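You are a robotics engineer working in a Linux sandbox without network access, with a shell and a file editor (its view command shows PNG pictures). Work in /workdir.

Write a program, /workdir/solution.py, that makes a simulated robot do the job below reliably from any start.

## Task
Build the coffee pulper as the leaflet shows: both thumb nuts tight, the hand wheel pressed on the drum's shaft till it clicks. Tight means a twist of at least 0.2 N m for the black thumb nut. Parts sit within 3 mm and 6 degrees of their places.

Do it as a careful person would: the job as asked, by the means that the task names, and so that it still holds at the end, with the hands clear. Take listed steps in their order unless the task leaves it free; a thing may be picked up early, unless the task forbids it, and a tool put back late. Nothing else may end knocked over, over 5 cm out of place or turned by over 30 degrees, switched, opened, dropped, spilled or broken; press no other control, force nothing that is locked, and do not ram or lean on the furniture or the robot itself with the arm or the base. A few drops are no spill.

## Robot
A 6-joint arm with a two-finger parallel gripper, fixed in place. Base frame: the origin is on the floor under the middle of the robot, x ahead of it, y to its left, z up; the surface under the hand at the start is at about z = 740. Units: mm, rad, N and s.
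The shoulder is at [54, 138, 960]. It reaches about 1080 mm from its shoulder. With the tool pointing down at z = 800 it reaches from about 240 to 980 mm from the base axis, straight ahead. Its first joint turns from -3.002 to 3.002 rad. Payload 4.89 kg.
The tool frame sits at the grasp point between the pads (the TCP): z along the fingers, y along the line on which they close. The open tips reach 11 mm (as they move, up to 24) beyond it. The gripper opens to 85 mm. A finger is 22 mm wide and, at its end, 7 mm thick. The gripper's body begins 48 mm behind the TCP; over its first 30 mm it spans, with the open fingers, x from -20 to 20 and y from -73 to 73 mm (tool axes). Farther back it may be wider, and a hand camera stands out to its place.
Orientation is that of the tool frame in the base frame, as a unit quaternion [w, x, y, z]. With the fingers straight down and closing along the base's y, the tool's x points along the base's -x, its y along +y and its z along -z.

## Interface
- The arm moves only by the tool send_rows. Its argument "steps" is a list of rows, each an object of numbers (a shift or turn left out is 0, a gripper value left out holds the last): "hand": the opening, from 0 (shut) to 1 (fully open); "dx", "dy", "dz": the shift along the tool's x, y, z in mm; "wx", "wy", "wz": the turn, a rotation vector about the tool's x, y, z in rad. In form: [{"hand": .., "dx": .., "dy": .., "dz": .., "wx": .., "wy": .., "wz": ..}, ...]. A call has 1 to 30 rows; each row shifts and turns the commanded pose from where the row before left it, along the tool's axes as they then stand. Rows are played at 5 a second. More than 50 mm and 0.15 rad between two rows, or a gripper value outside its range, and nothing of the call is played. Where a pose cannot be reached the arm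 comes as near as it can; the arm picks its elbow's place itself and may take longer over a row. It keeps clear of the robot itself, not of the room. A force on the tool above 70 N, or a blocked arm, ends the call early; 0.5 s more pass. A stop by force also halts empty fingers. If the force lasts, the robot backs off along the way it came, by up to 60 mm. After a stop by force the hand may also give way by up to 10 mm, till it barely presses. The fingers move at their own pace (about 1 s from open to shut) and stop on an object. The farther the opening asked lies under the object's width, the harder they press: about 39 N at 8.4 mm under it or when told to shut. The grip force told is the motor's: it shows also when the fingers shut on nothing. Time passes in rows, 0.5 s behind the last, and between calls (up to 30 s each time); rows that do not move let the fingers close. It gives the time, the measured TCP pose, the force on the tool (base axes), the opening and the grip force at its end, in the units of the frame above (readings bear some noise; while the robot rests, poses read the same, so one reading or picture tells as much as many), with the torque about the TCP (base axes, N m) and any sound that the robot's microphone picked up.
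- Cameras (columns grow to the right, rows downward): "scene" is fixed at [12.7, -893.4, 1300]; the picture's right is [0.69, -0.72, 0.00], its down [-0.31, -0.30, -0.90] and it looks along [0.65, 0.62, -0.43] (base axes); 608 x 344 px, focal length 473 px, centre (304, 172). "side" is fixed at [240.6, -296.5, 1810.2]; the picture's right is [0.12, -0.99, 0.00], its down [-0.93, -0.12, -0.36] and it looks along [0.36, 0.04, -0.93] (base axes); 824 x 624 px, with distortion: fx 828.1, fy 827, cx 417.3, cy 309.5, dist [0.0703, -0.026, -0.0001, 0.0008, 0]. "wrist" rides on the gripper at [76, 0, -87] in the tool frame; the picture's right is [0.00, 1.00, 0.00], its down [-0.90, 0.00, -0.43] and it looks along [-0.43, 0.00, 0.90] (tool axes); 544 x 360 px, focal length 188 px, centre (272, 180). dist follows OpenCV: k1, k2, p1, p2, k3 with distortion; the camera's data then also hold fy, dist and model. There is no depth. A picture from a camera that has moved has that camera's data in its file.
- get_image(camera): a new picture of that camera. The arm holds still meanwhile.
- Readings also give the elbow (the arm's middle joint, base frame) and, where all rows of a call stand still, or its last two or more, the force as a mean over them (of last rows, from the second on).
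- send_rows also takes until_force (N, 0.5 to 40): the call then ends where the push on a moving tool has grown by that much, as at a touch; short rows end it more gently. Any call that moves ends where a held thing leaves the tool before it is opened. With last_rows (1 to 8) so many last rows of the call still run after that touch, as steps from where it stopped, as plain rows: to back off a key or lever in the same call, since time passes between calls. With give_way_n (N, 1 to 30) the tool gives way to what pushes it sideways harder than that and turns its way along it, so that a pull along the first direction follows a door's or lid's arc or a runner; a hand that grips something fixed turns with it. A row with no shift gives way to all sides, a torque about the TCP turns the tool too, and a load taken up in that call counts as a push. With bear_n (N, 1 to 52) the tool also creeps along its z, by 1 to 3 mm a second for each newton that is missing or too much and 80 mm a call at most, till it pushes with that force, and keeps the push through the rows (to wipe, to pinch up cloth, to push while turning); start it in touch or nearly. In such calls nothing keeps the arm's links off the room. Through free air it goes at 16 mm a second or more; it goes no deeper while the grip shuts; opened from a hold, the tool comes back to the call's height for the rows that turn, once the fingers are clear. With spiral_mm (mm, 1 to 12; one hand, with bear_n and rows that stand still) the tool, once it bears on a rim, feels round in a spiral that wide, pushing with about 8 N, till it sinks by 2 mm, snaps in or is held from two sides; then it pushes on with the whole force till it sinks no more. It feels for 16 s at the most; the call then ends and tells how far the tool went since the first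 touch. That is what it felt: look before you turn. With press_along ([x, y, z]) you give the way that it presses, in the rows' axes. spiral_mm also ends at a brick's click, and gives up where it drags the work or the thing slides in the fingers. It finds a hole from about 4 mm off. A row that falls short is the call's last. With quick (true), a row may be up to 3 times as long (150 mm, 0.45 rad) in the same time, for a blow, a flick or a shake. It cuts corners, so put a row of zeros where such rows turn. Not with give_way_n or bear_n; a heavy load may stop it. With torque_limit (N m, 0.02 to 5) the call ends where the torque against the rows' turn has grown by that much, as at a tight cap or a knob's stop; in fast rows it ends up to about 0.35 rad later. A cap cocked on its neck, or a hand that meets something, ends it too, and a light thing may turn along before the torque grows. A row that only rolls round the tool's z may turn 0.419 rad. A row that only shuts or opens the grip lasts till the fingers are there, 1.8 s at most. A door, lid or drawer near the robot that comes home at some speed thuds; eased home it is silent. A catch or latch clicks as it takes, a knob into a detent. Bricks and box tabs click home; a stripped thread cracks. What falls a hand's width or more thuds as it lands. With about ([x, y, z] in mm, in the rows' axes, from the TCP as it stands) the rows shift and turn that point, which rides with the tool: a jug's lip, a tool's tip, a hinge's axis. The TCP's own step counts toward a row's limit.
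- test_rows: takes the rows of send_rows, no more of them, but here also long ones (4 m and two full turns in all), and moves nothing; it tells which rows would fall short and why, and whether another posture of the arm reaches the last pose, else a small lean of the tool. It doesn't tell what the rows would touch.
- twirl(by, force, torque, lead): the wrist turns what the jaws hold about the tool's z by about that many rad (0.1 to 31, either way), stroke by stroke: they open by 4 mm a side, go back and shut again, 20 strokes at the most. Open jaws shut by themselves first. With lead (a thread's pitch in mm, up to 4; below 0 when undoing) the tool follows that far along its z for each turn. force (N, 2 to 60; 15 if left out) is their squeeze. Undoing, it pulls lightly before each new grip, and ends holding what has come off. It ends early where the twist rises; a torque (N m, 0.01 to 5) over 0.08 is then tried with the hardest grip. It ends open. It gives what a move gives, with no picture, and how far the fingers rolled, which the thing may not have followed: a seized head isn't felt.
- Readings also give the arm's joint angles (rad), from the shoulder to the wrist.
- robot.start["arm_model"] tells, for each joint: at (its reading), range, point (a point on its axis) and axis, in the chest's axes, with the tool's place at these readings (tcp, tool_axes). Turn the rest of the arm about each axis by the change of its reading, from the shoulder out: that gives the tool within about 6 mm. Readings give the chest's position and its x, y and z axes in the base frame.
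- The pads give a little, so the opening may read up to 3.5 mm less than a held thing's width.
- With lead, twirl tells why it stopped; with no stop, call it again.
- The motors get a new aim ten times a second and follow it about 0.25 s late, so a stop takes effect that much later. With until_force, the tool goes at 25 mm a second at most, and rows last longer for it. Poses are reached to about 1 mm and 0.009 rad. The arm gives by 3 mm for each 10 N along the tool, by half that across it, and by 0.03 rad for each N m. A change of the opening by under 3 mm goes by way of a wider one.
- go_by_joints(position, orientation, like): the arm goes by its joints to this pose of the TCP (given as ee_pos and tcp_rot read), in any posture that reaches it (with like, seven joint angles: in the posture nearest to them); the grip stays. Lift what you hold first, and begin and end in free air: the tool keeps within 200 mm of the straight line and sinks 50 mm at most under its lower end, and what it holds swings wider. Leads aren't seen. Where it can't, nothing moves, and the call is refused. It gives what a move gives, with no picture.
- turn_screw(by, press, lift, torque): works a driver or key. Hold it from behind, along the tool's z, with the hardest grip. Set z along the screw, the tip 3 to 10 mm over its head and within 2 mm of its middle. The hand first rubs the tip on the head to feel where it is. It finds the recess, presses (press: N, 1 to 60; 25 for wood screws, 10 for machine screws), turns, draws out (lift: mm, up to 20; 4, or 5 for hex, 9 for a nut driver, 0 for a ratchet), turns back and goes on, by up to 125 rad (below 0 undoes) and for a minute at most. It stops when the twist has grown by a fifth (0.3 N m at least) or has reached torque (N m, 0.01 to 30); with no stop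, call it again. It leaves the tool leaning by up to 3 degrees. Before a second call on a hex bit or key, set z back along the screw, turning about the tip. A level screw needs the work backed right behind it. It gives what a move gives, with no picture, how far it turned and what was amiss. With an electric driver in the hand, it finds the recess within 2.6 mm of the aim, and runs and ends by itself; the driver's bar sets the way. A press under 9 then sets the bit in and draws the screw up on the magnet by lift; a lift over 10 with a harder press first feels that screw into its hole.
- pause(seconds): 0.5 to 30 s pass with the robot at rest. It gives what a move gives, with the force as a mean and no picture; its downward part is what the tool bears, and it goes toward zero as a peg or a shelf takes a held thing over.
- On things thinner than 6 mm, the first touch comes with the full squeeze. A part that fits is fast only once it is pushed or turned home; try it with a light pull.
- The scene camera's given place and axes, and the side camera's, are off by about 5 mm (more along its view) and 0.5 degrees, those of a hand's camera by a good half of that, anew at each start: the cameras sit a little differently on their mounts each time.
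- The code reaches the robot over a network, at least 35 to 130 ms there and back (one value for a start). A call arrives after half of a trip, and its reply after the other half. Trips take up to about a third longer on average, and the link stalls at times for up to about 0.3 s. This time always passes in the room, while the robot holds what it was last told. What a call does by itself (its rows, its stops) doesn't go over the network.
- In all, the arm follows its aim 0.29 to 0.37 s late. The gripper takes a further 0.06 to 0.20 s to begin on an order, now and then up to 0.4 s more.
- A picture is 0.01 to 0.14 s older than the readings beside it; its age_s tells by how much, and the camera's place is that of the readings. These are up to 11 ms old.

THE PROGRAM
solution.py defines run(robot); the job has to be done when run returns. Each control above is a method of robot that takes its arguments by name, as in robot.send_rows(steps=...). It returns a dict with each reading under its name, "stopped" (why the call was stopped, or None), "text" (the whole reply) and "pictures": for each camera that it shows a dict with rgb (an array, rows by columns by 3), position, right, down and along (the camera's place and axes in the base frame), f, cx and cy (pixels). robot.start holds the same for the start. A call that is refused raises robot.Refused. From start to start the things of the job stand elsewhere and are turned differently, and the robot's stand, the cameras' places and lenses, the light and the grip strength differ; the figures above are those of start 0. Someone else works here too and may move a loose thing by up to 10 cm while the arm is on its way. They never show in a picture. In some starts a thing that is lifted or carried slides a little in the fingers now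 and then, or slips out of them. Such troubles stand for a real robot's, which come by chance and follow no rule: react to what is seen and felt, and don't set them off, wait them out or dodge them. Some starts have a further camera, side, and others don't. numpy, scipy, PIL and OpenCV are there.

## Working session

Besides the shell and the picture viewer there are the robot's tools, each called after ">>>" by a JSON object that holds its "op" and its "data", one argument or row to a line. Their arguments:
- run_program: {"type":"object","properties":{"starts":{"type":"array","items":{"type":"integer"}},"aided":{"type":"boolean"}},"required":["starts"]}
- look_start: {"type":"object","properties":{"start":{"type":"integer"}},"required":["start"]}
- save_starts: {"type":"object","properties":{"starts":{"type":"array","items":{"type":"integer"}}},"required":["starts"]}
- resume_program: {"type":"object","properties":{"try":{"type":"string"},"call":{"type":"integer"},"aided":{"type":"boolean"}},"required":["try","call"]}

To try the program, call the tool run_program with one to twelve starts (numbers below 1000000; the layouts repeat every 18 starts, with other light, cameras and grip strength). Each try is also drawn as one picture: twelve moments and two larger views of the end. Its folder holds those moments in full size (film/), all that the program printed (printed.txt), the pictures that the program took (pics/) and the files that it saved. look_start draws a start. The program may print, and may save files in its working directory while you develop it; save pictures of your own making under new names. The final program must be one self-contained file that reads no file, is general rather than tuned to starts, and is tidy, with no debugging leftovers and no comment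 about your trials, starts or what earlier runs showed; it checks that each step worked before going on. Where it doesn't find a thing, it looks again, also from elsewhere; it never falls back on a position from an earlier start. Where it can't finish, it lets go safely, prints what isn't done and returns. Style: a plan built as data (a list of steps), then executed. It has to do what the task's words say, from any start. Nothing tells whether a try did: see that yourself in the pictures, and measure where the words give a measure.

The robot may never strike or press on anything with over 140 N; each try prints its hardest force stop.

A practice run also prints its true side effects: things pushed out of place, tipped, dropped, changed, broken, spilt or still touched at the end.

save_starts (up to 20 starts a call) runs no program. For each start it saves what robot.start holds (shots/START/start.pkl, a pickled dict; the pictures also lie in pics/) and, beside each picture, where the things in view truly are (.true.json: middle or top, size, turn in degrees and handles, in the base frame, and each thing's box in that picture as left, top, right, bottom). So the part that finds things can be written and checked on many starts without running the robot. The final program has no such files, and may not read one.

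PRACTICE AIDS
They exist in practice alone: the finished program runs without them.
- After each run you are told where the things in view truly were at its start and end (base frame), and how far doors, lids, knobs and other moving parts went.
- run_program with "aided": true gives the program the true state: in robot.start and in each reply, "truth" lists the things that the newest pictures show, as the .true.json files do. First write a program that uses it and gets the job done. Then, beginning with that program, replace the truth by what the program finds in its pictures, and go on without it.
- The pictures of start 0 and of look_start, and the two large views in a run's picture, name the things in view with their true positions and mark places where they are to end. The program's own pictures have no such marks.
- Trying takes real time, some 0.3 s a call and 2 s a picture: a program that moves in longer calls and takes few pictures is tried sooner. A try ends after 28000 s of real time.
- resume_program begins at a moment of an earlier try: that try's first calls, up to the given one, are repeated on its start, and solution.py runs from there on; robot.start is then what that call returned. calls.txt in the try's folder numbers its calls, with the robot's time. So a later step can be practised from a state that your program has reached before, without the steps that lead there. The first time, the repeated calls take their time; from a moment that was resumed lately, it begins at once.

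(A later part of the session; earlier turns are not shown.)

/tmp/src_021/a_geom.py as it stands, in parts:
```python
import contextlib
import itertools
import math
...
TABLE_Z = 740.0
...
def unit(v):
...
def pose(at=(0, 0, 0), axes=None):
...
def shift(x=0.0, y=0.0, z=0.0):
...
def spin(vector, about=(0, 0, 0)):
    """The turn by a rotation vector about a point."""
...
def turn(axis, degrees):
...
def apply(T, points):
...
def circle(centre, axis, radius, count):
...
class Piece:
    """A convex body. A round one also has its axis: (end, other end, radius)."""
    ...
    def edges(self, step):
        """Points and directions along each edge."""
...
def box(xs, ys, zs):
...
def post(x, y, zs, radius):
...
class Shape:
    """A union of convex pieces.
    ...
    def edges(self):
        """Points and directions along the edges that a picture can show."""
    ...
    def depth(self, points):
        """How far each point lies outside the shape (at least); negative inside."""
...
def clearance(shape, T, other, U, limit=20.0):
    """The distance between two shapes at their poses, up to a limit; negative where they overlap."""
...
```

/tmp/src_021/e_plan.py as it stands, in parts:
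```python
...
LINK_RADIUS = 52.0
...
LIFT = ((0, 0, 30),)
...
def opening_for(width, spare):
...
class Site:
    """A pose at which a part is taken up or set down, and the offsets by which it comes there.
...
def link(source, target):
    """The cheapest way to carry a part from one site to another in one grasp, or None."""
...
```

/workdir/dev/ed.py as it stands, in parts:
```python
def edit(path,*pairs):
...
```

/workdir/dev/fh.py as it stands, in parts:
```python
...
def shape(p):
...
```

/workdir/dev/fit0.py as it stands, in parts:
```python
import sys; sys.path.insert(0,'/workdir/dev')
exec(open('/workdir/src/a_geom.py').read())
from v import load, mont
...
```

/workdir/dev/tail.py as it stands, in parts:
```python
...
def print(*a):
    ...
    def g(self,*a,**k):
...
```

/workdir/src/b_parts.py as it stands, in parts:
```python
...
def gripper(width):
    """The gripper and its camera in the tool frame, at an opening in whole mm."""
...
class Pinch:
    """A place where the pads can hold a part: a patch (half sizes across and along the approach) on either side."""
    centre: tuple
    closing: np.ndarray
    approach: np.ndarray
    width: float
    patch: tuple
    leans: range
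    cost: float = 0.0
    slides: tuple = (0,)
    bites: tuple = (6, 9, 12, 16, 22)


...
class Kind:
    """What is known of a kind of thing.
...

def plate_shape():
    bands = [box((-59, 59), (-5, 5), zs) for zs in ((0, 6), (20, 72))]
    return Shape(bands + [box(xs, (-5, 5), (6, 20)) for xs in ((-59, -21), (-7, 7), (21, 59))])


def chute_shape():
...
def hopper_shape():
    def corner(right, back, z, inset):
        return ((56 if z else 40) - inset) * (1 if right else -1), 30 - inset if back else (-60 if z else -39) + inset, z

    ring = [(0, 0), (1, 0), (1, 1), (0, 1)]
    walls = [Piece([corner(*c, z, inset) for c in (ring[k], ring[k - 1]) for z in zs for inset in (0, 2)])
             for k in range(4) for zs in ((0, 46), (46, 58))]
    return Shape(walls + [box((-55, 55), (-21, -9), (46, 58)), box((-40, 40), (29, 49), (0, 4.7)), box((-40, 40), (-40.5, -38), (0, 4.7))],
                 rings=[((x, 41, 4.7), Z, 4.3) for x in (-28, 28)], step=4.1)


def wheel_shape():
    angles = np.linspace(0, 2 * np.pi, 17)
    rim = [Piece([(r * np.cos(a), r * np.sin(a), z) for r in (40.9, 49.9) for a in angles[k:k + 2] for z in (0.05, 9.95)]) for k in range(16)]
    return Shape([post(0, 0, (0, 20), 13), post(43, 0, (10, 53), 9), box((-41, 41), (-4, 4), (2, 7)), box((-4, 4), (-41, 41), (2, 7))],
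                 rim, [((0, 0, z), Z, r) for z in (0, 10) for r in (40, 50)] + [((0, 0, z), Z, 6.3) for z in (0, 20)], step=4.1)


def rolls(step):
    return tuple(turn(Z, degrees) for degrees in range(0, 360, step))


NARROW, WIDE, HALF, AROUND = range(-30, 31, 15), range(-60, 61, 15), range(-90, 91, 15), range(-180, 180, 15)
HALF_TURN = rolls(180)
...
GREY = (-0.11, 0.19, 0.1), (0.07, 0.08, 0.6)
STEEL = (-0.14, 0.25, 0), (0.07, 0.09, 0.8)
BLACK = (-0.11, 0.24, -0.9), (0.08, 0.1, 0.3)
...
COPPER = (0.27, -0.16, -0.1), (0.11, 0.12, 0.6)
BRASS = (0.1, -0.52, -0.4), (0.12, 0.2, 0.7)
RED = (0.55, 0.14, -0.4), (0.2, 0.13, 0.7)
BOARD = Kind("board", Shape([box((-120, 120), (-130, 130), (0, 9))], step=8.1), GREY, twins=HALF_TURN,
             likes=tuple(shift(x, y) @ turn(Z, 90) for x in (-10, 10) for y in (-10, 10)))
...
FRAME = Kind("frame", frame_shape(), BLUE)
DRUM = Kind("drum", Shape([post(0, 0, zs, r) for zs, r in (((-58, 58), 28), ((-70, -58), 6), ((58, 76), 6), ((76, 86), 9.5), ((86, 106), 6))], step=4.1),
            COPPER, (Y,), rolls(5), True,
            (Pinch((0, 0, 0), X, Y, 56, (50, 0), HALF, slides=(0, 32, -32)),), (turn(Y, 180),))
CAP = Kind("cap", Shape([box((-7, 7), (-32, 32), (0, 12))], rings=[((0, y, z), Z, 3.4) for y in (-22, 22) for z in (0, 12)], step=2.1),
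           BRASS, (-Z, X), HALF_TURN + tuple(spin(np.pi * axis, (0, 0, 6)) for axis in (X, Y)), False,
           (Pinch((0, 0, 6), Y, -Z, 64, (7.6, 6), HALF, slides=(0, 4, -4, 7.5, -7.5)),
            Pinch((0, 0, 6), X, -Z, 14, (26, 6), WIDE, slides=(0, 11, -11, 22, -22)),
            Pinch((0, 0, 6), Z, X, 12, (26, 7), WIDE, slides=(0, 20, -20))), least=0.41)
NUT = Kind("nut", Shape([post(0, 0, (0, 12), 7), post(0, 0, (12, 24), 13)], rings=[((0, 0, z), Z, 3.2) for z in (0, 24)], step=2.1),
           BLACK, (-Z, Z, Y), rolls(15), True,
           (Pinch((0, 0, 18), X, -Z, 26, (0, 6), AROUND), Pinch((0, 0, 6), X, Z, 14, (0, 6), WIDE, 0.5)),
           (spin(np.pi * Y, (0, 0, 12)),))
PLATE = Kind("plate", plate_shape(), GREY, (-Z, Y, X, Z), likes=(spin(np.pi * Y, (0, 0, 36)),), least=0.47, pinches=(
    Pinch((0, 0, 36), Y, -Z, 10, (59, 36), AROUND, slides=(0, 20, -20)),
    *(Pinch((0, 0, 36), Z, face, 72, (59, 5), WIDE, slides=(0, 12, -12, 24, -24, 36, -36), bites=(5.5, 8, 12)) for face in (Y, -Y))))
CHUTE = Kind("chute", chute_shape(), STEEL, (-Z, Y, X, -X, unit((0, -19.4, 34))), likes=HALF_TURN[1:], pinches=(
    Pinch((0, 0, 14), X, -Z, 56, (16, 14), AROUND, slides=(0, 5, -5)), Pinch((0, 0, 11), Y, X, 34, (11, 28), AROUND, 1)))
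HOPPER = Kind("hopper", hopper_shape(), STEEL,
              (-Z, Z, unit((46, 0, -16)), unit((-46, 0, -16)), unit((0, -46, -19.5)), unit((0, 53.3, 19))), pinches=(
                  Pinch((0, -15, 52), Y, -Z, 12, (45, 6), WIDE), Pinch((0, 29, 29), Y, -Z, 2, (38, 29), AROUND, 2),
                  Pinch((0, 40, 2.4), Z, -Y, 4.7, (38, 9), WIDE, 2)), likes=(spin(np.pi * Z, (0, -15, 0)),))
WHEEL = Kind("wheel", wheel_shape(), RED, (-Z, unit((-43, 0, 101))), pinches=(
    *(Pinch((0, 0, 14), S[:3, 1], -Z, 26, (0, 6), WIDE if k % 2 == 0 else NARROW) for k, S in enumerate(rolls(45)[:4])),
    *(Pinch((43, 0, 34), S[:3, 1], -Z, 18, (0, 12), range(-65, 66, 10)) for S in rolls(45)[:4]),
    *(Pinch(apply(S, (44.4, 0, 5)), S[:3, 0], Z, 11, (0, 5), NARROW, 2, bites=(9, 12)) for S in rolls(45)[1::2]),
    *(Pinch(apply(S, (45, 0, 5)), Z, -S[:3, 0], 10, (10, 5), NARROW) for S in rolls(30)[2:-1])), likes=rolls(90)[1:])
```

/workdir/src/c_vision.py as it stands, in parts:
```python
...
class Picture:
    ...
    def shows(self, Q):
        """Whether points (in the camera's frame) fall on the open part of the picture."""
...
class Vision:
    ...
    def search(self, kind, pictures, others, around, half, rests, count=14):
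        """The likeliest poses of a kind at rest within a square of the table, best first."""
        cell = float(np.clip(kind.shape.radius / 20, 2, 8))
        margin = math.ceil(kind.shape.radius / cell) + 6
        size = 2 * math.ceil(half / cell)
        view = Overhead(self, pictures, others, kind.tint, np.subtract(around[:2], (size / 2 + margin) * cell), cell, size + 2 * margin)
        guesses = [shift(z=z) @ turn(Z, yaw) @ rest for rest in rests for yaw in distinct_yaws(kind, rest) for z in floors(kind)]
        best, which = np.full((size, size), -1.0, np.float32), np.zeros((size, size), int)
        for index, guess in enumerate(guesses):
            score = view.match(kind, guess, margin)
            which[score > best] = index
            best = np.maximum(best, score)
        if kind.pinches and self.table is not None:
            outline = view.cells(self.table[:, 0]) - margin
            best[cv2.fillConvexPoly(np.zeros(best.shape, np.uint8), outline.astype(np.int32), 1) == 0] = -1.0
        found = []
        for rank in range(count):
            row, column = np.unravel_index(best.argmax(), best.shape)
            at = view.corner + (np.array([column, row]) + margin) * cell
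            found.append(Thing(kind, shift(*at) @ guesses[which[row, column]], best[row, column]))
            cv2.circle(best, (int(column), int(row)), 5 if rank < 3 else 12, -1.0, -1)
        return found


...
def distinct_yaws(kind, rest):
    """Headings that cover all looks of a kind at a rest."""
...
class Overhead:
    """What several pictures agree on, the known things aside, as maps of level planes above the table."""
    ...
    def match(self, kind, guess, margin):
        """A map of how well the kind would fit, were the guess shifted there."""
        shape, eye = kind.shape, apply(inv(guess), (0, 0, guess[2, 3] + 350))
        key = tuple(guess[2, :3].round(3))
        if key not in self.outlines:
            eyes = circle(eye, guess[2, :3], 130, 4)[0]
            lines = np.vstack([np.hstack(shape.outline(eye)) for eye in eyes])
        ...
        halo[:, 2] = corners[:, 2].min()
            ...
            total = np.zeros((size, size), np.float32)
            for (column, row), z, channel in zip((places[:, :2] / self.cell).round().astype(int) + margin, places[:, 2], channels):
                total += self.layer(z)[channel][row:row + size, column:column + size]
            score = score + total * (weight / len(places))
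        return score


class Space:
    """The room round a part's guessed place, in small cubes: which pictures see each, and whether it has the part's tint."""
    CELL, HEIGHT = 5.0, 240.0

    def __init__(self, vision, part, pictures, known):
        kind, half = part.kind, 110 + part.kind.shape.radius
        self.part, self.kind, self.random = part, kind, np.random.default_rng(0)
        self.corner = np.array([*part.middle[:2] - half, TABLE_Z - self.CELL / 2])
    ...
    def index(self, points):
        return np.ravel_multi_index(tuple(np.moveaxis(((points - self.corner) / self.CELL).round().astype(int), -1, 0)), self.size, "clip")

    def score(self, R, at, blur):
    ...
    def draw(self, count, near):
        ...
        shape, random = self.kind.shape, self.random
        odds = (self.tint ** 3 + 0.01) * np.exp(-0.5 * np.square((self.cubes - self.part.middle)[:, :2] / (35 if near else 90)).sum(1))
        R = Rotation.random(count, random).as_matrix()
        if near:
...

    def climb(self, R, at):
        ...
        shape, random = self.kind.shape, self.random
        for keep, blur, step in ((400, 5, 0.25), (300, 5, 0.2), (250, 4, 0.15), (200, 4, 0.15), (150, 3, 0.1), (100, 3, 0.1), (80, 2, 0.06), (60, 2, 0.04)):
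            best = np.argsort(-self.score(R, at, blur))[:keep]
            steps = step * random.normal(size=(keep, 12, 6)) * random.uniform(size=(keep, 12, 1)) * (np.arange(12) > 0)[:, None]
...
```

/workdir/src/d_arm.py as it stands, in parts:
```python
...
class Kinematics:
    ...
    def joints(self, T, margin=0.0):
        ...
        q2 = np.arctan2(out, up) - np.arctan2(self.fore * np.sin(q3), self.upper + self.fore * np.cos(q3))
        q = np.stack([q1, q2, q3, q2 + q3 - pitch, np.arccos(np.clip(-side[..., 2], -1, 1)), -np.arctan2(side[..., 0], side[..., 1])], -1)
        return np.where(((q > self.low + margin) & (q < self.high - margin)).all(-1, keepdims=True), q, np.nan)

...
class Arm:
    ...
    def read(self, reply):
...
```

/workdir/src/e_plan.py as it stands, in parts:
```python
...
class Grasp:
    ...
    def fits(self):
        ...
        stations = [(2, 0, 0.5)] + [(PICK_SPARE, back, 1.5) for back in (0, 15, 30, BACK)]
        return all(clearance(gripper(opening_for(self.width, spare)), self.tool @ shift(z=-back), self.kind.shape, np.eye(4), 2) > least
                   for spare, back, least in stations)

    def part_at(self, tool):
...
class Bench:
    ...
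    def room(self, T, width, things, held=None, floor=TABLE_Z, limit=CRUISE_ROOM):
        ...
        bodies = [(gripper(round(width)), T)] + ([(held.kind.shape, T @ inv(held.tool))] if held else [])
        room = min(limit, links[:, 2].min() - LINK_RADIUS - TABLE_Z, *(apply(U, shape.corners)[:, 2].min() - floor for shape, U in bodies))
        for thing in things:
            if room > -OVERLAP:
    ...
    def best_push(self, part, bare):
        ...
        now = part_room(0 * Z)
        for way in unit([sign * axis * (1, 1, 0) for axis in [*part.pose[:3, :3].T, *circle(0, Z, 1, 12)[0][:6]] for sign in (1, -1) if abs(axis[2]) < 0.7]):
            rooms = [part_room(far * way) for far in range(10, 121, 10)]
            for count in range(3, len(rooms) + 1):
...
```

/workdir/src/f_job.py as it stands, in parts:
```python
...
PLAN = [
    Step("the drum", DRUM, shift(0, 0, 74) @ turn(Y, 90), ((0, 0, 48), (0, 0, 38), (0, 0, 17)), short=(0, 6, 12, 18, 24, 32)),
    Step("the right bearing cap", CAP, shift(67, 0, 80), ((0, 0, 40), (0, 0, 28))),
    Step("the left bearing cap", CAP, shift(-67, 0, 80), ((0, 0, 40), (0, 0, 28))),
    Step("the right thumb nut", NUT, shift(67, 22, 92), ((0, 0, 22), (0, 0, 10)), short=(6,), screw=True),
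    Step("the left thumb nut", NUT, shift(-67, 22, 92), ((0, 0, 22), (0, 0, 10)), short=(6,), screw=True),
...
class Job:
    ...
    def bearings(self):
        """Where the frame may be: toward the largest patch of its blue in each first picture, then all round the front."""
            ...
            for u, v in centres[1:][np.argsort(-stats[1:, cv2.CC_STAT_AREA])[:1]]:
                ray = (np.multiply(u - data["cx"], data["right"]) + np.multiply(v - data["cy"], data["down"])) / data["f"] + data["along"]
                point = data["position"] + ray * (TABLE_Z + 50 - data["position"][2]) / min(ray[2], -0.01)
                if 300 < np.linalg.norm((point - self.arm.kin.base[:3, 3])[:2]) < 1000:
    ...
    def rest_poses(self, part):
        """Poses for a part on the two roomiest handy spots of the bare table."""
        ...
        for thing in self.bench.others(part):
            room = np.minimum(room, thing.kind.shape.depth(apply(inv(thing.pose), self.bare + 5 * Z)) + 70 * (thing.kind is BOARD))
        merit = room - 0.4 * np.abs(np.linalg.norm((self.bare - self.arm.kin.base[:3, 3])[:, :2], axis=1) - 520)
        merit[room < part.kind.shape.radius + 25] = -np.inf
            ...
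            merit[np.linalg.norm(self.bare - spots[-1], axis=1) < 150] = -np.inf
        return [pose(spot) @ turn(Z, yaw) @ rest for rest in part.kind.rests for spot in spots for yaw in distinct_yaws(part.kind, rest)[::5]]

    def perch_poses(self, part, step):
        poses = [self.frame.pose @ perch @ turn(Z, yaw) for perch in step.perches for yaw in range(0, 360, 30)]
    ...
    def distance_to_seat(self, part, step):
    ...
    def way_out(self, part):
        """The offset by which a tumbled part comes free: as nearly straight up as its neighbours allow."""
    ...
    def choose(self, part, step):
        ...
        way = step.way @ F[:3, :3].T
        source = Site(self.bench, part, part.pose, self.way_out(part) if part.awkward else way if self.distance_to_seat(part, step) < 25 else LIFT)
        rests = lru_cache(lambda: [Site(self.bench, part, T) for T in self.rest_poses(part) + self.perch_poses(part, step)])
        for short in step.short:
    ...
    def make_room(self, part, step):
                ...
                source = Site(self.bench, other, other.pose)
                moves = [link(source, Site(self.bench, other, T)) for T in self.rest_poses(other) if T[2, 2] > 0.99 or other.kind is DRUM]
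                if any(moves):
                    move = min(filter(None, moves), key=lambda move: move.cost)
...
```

```bash
cd /workdir && rm -rf /tmp/src_024 && cp -r src /tmp/src_024 && cat > /tmp/e3.py <<'EOF'
exec(open('/workdir/dev/ed.py').read())
edit('a_geom.py','import contextlib\n','''"""Builds the coffee pulper as its leaflet shows.

The parts are known by their shapes and colours, and are found in pictures of the hand's camera. PLAN lists the steps.
For each, the robot looks at the part, plans grasps and clear ways, feels the part into its seat, and checks the result.
After a mishap it empties the hand, looks over the whole table and takes the step up again.
"""
import contextlib
''')
edit('b_parts.py',
'''    return Shape(walls + [box((-55, 55), (-21, -9), (46, 58)), box((-40, 40), (29, 49), (0, 4.7)), box((-40, 40), (-40.5, -38), (0, 4.7))],
                 rings=[((x, 41, 4.7), Z, 4.3) for x in (-28, 28)], step=4.1)
''','''    bar, flanges = box((-55, 55), (-21, -9), (46, 58)), [box((-40, 40), ys, (0, 4.7)) for ys in ((29, 49), (-40.5, -38))]
    return Shape([*walls, bar, *flanges], rings=[((x, 41, 4.7), Z, 4.3) for x in (-28, 28)], step=4.1)
''',
('    rim = [Piece([(r * np.cos(a)','\n\ndef rolls'),
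'''    rim = [Piece([(r * np.cos(a), r * np.sin(a), z) for r in (40.9, 49.9) for a in angles[k:k + 2] for z in (0.05, 9.95)])
           for k in range(16)]
    hub, handle = post(0, 0, (0, 20), 13), post(43, 0, (10, 53), 9)
    spokes = [box((-41, 41), (-4, 4), (2, 7)), box((-4, 4), (-41, 41), (2, 7))]
    rings = [((0, 0, z), Z, r) for z in (0, 10) for r in (40, 50)] + [((0, 0, z), Z, 6.3) for z in (0, 20)]
    return Shape([hub, handle, *spokes], rim, rings, step=4.1)
''',
'def plate_shape():','''def drum_shape():
    lengths = (((-58, 58), 28), ((-70, -58), 6), ((58, 76), 6), ((76, 86), 9.5), ((86, 106), 6))
    return Shape([post(0, 0, zs, radius) for zs, radius in lengths], step=4.1)


def cap_shape():
    return Shape([box((-7, 7), (-32, 32), (0, 12))], rings=[((0, y, z), Z, 3.4) for y in (-22, 22) for z in (0, 12)], step=2.1)


def nut_shape():
    return Shape([post(0, 0, (0, 12), 7), post(0, 0, (12, 24), 13)], rings=[((0, 0, z), Z, 3.2) for z in (0, 24)], step=2.1)


def plate_shape():''',
('DRUM = Kind("drum"',None),
'''DRUM = Kind(
    "drum", drum_shape(), COPPER, downs=(Y,), twins=rolls(5), round=True, likes=(turn(Y, 180),),
    pinches=(Pinch((0, 0, 0), X, Y, 56, (50, 0), HALF, slides=(0, 32, -32)),))
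CAP = Kind(
    "cap", cap_shape(), BRASS, downs=(-Z, X), least=0.41,
    twins=HALF_TURN + tuple(spin(np.pi * axis, (0, 0, 6)) for axis in (X, Y)),
    pinches=(Pinch((0, 0, 6), Y, -Z, 64, (7.6, 6), HALF, slides=(0, 4, -4, 7.5, -7.5)),
             Pinch((0, 0, 6), X, -Z, 14, (26, 6), WIDE, slides=(0, 11, -11, 22, -22)),
             Pinch((0, 0, 6), Z, X, 12, (26, 7), WIDE, slides=(0, 20, -20))))
NUT = Kind(
    "nut", nut_shape(), BLACK, downs=(-Z, Z, Y), twins=rolls(15), round=True, likes=(spin(np.pi * Y, (0, 0, 12)),),
    pinches=(Pinch((0, 0, 18), X, -Z, 26, (0, 6), AROUND), Pinch((0, 0, 6), X, Z, 14, (0, 6), WIDE, 0.5)))
PLATE = Kind(
    "plate", plate_shape(), GREY, downs=(-Z, Y, X, Z), likes=(spin(np.pi * Y, (0, 0, 36)),), least=0.47,
    pinches=(Pinch((0, 0, 36), Y, -Z, 10, (59, 36), AROUND, slides=(0, 20, -20)),
             *(Pinch((0, 0, 36), Z, face, 72, (59, 5), WIDE, slides=(0, 12, -12, 24, -24, 36, -36), bites=(5.5, 8, 12))
               for face in (Y, -Y))))
CHUTE = Kind(
    "chute", chute_shape(), STEEL, downs=(-Z, Y, X, -X, unit((0, -19.4, 34))), likes=HALF_TURN[1:],
    pinches=(Pinch((0, 0, 14), X, -Z, 56, (16, 14), AROUND, slides=(0, 5, -5)),
             Pinch((0, 0, 11), Y, X, 34, (11, 28), AROUND, 1)))
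HOPPER = Kind(
    "hopper", hopper_shape(), STEEL, likes=(spin(np.pi * Z, (0, -15, 0)),),
    downs=(-Z, Z, unit((46, 0, -16)), unit((-46, 0, -16)), unit((0, -46, -19.5)), unit((0, 53.3, 19))),
    pinches=(Pinch((0, -15, 52), Y, -Z, 12, (45, 6), WIDE), Pinch((0, 29, 29), Y, -Z, 2, (38, 29), AROUND, 2),
             Pinch((0, 40, 2.4), Z, -Y, 4.7, (38, 9), WIDE, 2)))
WHEEL = Kind(
    "wheel", wheel_shape(), RED, downs=(-Z, unit((-43, 0, 101))), likes=rolls(90)[1:],
    pinches=(*(Pinch((0, 0, 14), S[:3, 1], -Z, 26, (0, 6), NARROW if k % 2 else WIDE) for k, S in enumerate(rolls(45)[:4])),
             *(Pinch((43, 0, 34), S[:3, 1], -Z, 18, (0, 12), range(-65, 66, 10)) for S in rolls(45)[:4]),
             *(Pinch(apply(S, (44.4, 0, 5)), S[:3, 0], Z, 11, (0, 5), NARROW, 2, bites=(9, 12)) for S in rolls(45)[1::2]),
             *(Pinch(apply(S, (45, 0, 5)), Z, -S[:3, 0], 10, (10, 5), NARROW) for S in rolls(30)[2:-1])))


''',
'''    """A place where the pads can hold a part: a patch (half sizes across and along the approach) on either side."""
''','''    """A place where the pads can hold a part: a patch (half sizes across and along the approach) on either side.

    The fingers may lean (degrees), slide aside (mm), and bite more or less deep (mm).
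    """
''')
edit('c_vision.py',
'''        view = Overhead(self, pictures, others, kind.tint, np.subtract(around[:2], (size / 2 + margin) * cell), cell, size + 2 * margin)
''','''        corner = np.subtract(around[:2], (size / 2 + margin) * cell)
        view = Overhead(self, pictures, others, kind.tint, corner, cell, size + 2 * margin)
''',
'''            for (column, row), z, channel in zip((places[:, :2] / self.cell).round().astype(int) + margin, places[:, 2], channels):
''','''            cells = (places[:, :2] / self.cell).round().astype(int) + margin
            for (column, row), z, channel in zip(cells, places[:, 2], channels):
''',
'''        return np.ravel_multi_index(tuple(np.moveaxis(((points - self.corner) / self.CELL).round().astype(int), -1, 0)), self.size, "clip")
''','''        cubes = ((points - self.corner) / self.CELL).round().astype(int)
        return np.ravel_multi_index(tuple(np.moveaxis(cubes, -1, 0)), self.size, "clip")
''',
'''        odds = (self.tint ** 3 + 0.01) * np.exp(-0.5 * np.square((self.cubes - self.part.middle)[:, :2] / (35 if near else 90)).sum(1))
''','''        away = (self.cubes - self.part.middle)[:, :2] / (35 if near else 90)
        odds = (self.tint ** 3 + 0.01) * np.exp(-0.5 * np.square(away).sum(1))
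''',
'''        for keep, blur, step in ((400, 5, 0.25), (300, 5, 0.2), (250, 4, 0.15), (200, 4, 0.15), (150, 3, 0.1), (100, 3, 0.1), (80, 2, 0.06), (60, 2, 0.04)):
''','''        for keep, blur, step in self.ROUNDS:
''',
'''    CELL, HEIGHT = 5.0, 240.0
''','''    CELL, HEIGHT = 5.0, 240.0
    # For each round of the search: how many poses are kept, the blur of the edges (pixels), and the size of a step.
    ROUNDS = ((400, 5, 0.25), (300, 5, 0.2), (250, 4, 0.15), (200, 4, 0.15),
              (150, 3, 0.1), (100, 3, 0.1), (80, 2, 0.06), (60, 2, 0.04))
''')
edit('d_arm.py',
'''        q = np.stack([q1, q2, q3, q2 + q3 - pitch, np.arccos(np.clip(-side[..., 2], -1, 1)), -np.arctan2(side[..., 0], side[..., 1])], -1)
''','''        q5, q6 = np.arccos(np.clip(-side[..., 2], -1, 1)), -np.arctan2(side[..., 0], side[..., 1])
        q = np.stack([q1, q2, q3, q2 + q3 - pitch, q5, q6], -1)
''')
edit('e_plan.py',
'''        return all(clearance(gripper(opening_for(self.width, spare)), self.tool @ shift(z=-back), self.kind.shape, np.eye(4), 2) > least
                   for spare, back, least in stations)
''','''        hands = ((gripper(opening_for(self.width, spare)), self.tool @ shift(z=-back), least) for spare, back, least in stations)
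        return all(clearance(hand, T, self.kind.shape, np.eye(4), 2) > least for hand, T, least in hands)
''',
'''        room = min(limit, links[:, 2].min() - LINK_RADIUS - TABLE_Z, *(apply(U, shape.corners)[:, 2].min() - floor for shape, U in bodies))
''','''        lowest = min(apply(U, shape.corners)[:, 2].min() for shape, U in bodies)
        room = min(limit, links[:, 2].min() - LINK_RADIUS - TABLE_Z, lowest - floor)
''',
'''        for way in unit([sign * axis * (1, 1, 0) for axis in [*part.pose[:3, :3].T, *circle(0, Z, 1, 12)[0][:6]] for sign in (1, -1) if abs(axis[2]) < 0.7]):
''','''        lines = [axis * (1, 1, 0) for axis in [*part.pose[:3, :3].T, *circle(0, Z, 1, 12)[0][:6]] if abs(axis[2]) < 0.7]
        for way in unit([sign * line for line in lines for sign in (1, -1)]):
''')
edit('f_job.py',
'''                ray = (np.multiply(u - data["cx"], data["right"]) + np.multiply(v - data["cy"], data["down"])) / data["f"] + data["along"]
''','''                ray = np.array([u - data["cx"], v - data["cy"]]) @ [data["right"], data["down"]] / data["f"] + data["along"]
''',
'''            room = np.minimum(room, thing.kind.shape.depth(apply(inv(thing.pose), self.bare + 5 * Z)) + 70 * (thing.kind is BOARD))
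''','''            away = thing.kind.shape.depth(apply(inv(thing.pose), self.bare + 5 * Z))
            room = np.minimum(room, away + 70 * (thing.kind is BOARD))
''',
'''        return [pose(spot) @ turn(Z, yaw) @ rest for rest in part.kind.rests for spot in spots for yaw in distinct_yaws(part.kind, rest)[::5]]
''','''        return [pose(spot) @ turn(Z, yaw) @ rest
                for rest in part.kind.rests for spot in spots for yaw in distinct_yaws(part.kind, rest)[::5]]
''',
'''        source = Site(self.bench, part, part.pose, self.way_out(part) if part.awkward else way if self.distance_to_seat(part, step) < 25 else LIFT)
''','''        usual = way if self.distance_to_seat(part, step) < 25 else LIFT
        source = Site(self.bench, part, part.pose, self.way_out(part) if part.awkward else usual)
''',
'''                moves = [link(source, Site(self.bench, other, T)) for T in self.rest_poses(other) if T[2, 2] > 0.99 or other.kind is DRUM]
''','''                upright = [T for T in self.rest_poses(other) if T[2, 2] > 0.99 or other.kind is DRUM]
                moves = [link(source, Site(self.bench, other, T)) for T in upright]
''')
EOF
python /tmp/e3.py && ./build.sh && awk 'length>130{print FILENAME":"FNR": "length}' src/*.py; python - <<'EOF'
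import re,ast,glob,numpy as np,pickle
s=open('/workdir/solution.py').read()
names={n.name for n in ast.walk(ast.parse(s)) if isinstance(n,(ast.FunctionDef,ast.ClassDef))}|set(re.findall(r'\b[A-Z][A-Z_]{2,}\b',s))
print('unused',[n for n in names if len(re.findall(r'\b'+n+r'\b',s))<2])
A={};B={}
exec(s,A); exec(''.join(open(f).read() for f in sorted(glob.glob('/tmp/src_024/*.py'))),B)
for k in 'DRUM CAP NUT PLATE CHUTE HOPPER WHEEL'.split():
    a,b=A[k],B[k]
    print(k,np.allclose(a.shape.planes,b.shape.planes),np.allclose(a.shape.edges[0],b.shape.edges[0]),np.allclose([g.tool for g in A['all_grasps'](a)],[g.tool for g in B['all_grasps'](b)]),np.allclose(a.twins,b.twins),np.allclose(a.likes,b.likes),np.allclose(a.rests,b.rests),(a.round,a.least,a.tint)==(b.round,b.least,b.tint))
class R: start=pickle.load(open('/workdir/shots/7/start.pkl','rb'))
print(np.round(list(A['Job'](R).bearings()),1),np.round(list(B['Job'](R).bearings()),1))
EOF
OMP_NUM_THREADS=1 timeout 100 python dev/pl.py 7; rm -rf /tmp/src_024; cp -r src /tmp/src_024
```

```text
1913 solution.py
unused ['WARP_INVERSE_MAP', 'TCP', 'run', 'MORPH_ELLIPSE', 'MORPH_OPEN', 'INTER_CUBIC', 'CC_STAT_AREA']
DRUM True True True True True True True
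CAP True True True True True True True
NUT True True True True True True True
PLATE True True True True True True True
CHUTE True True True True True True True
HOPPER True True True True True True True
WHEEL True True True True True True True
[ 44.5  42.5  41.7  -1.1   0.   50.  -50. ] [ 44.5  42.5  41.7  -1.1   0.   50.  -50. ]
7 dr 3.3 ca 2.9 ca 2.9 nu 0.4 nu 0.5 pl 1.4 ch 0.3>0.9 ho 0.6 wh 3.4 17s
```

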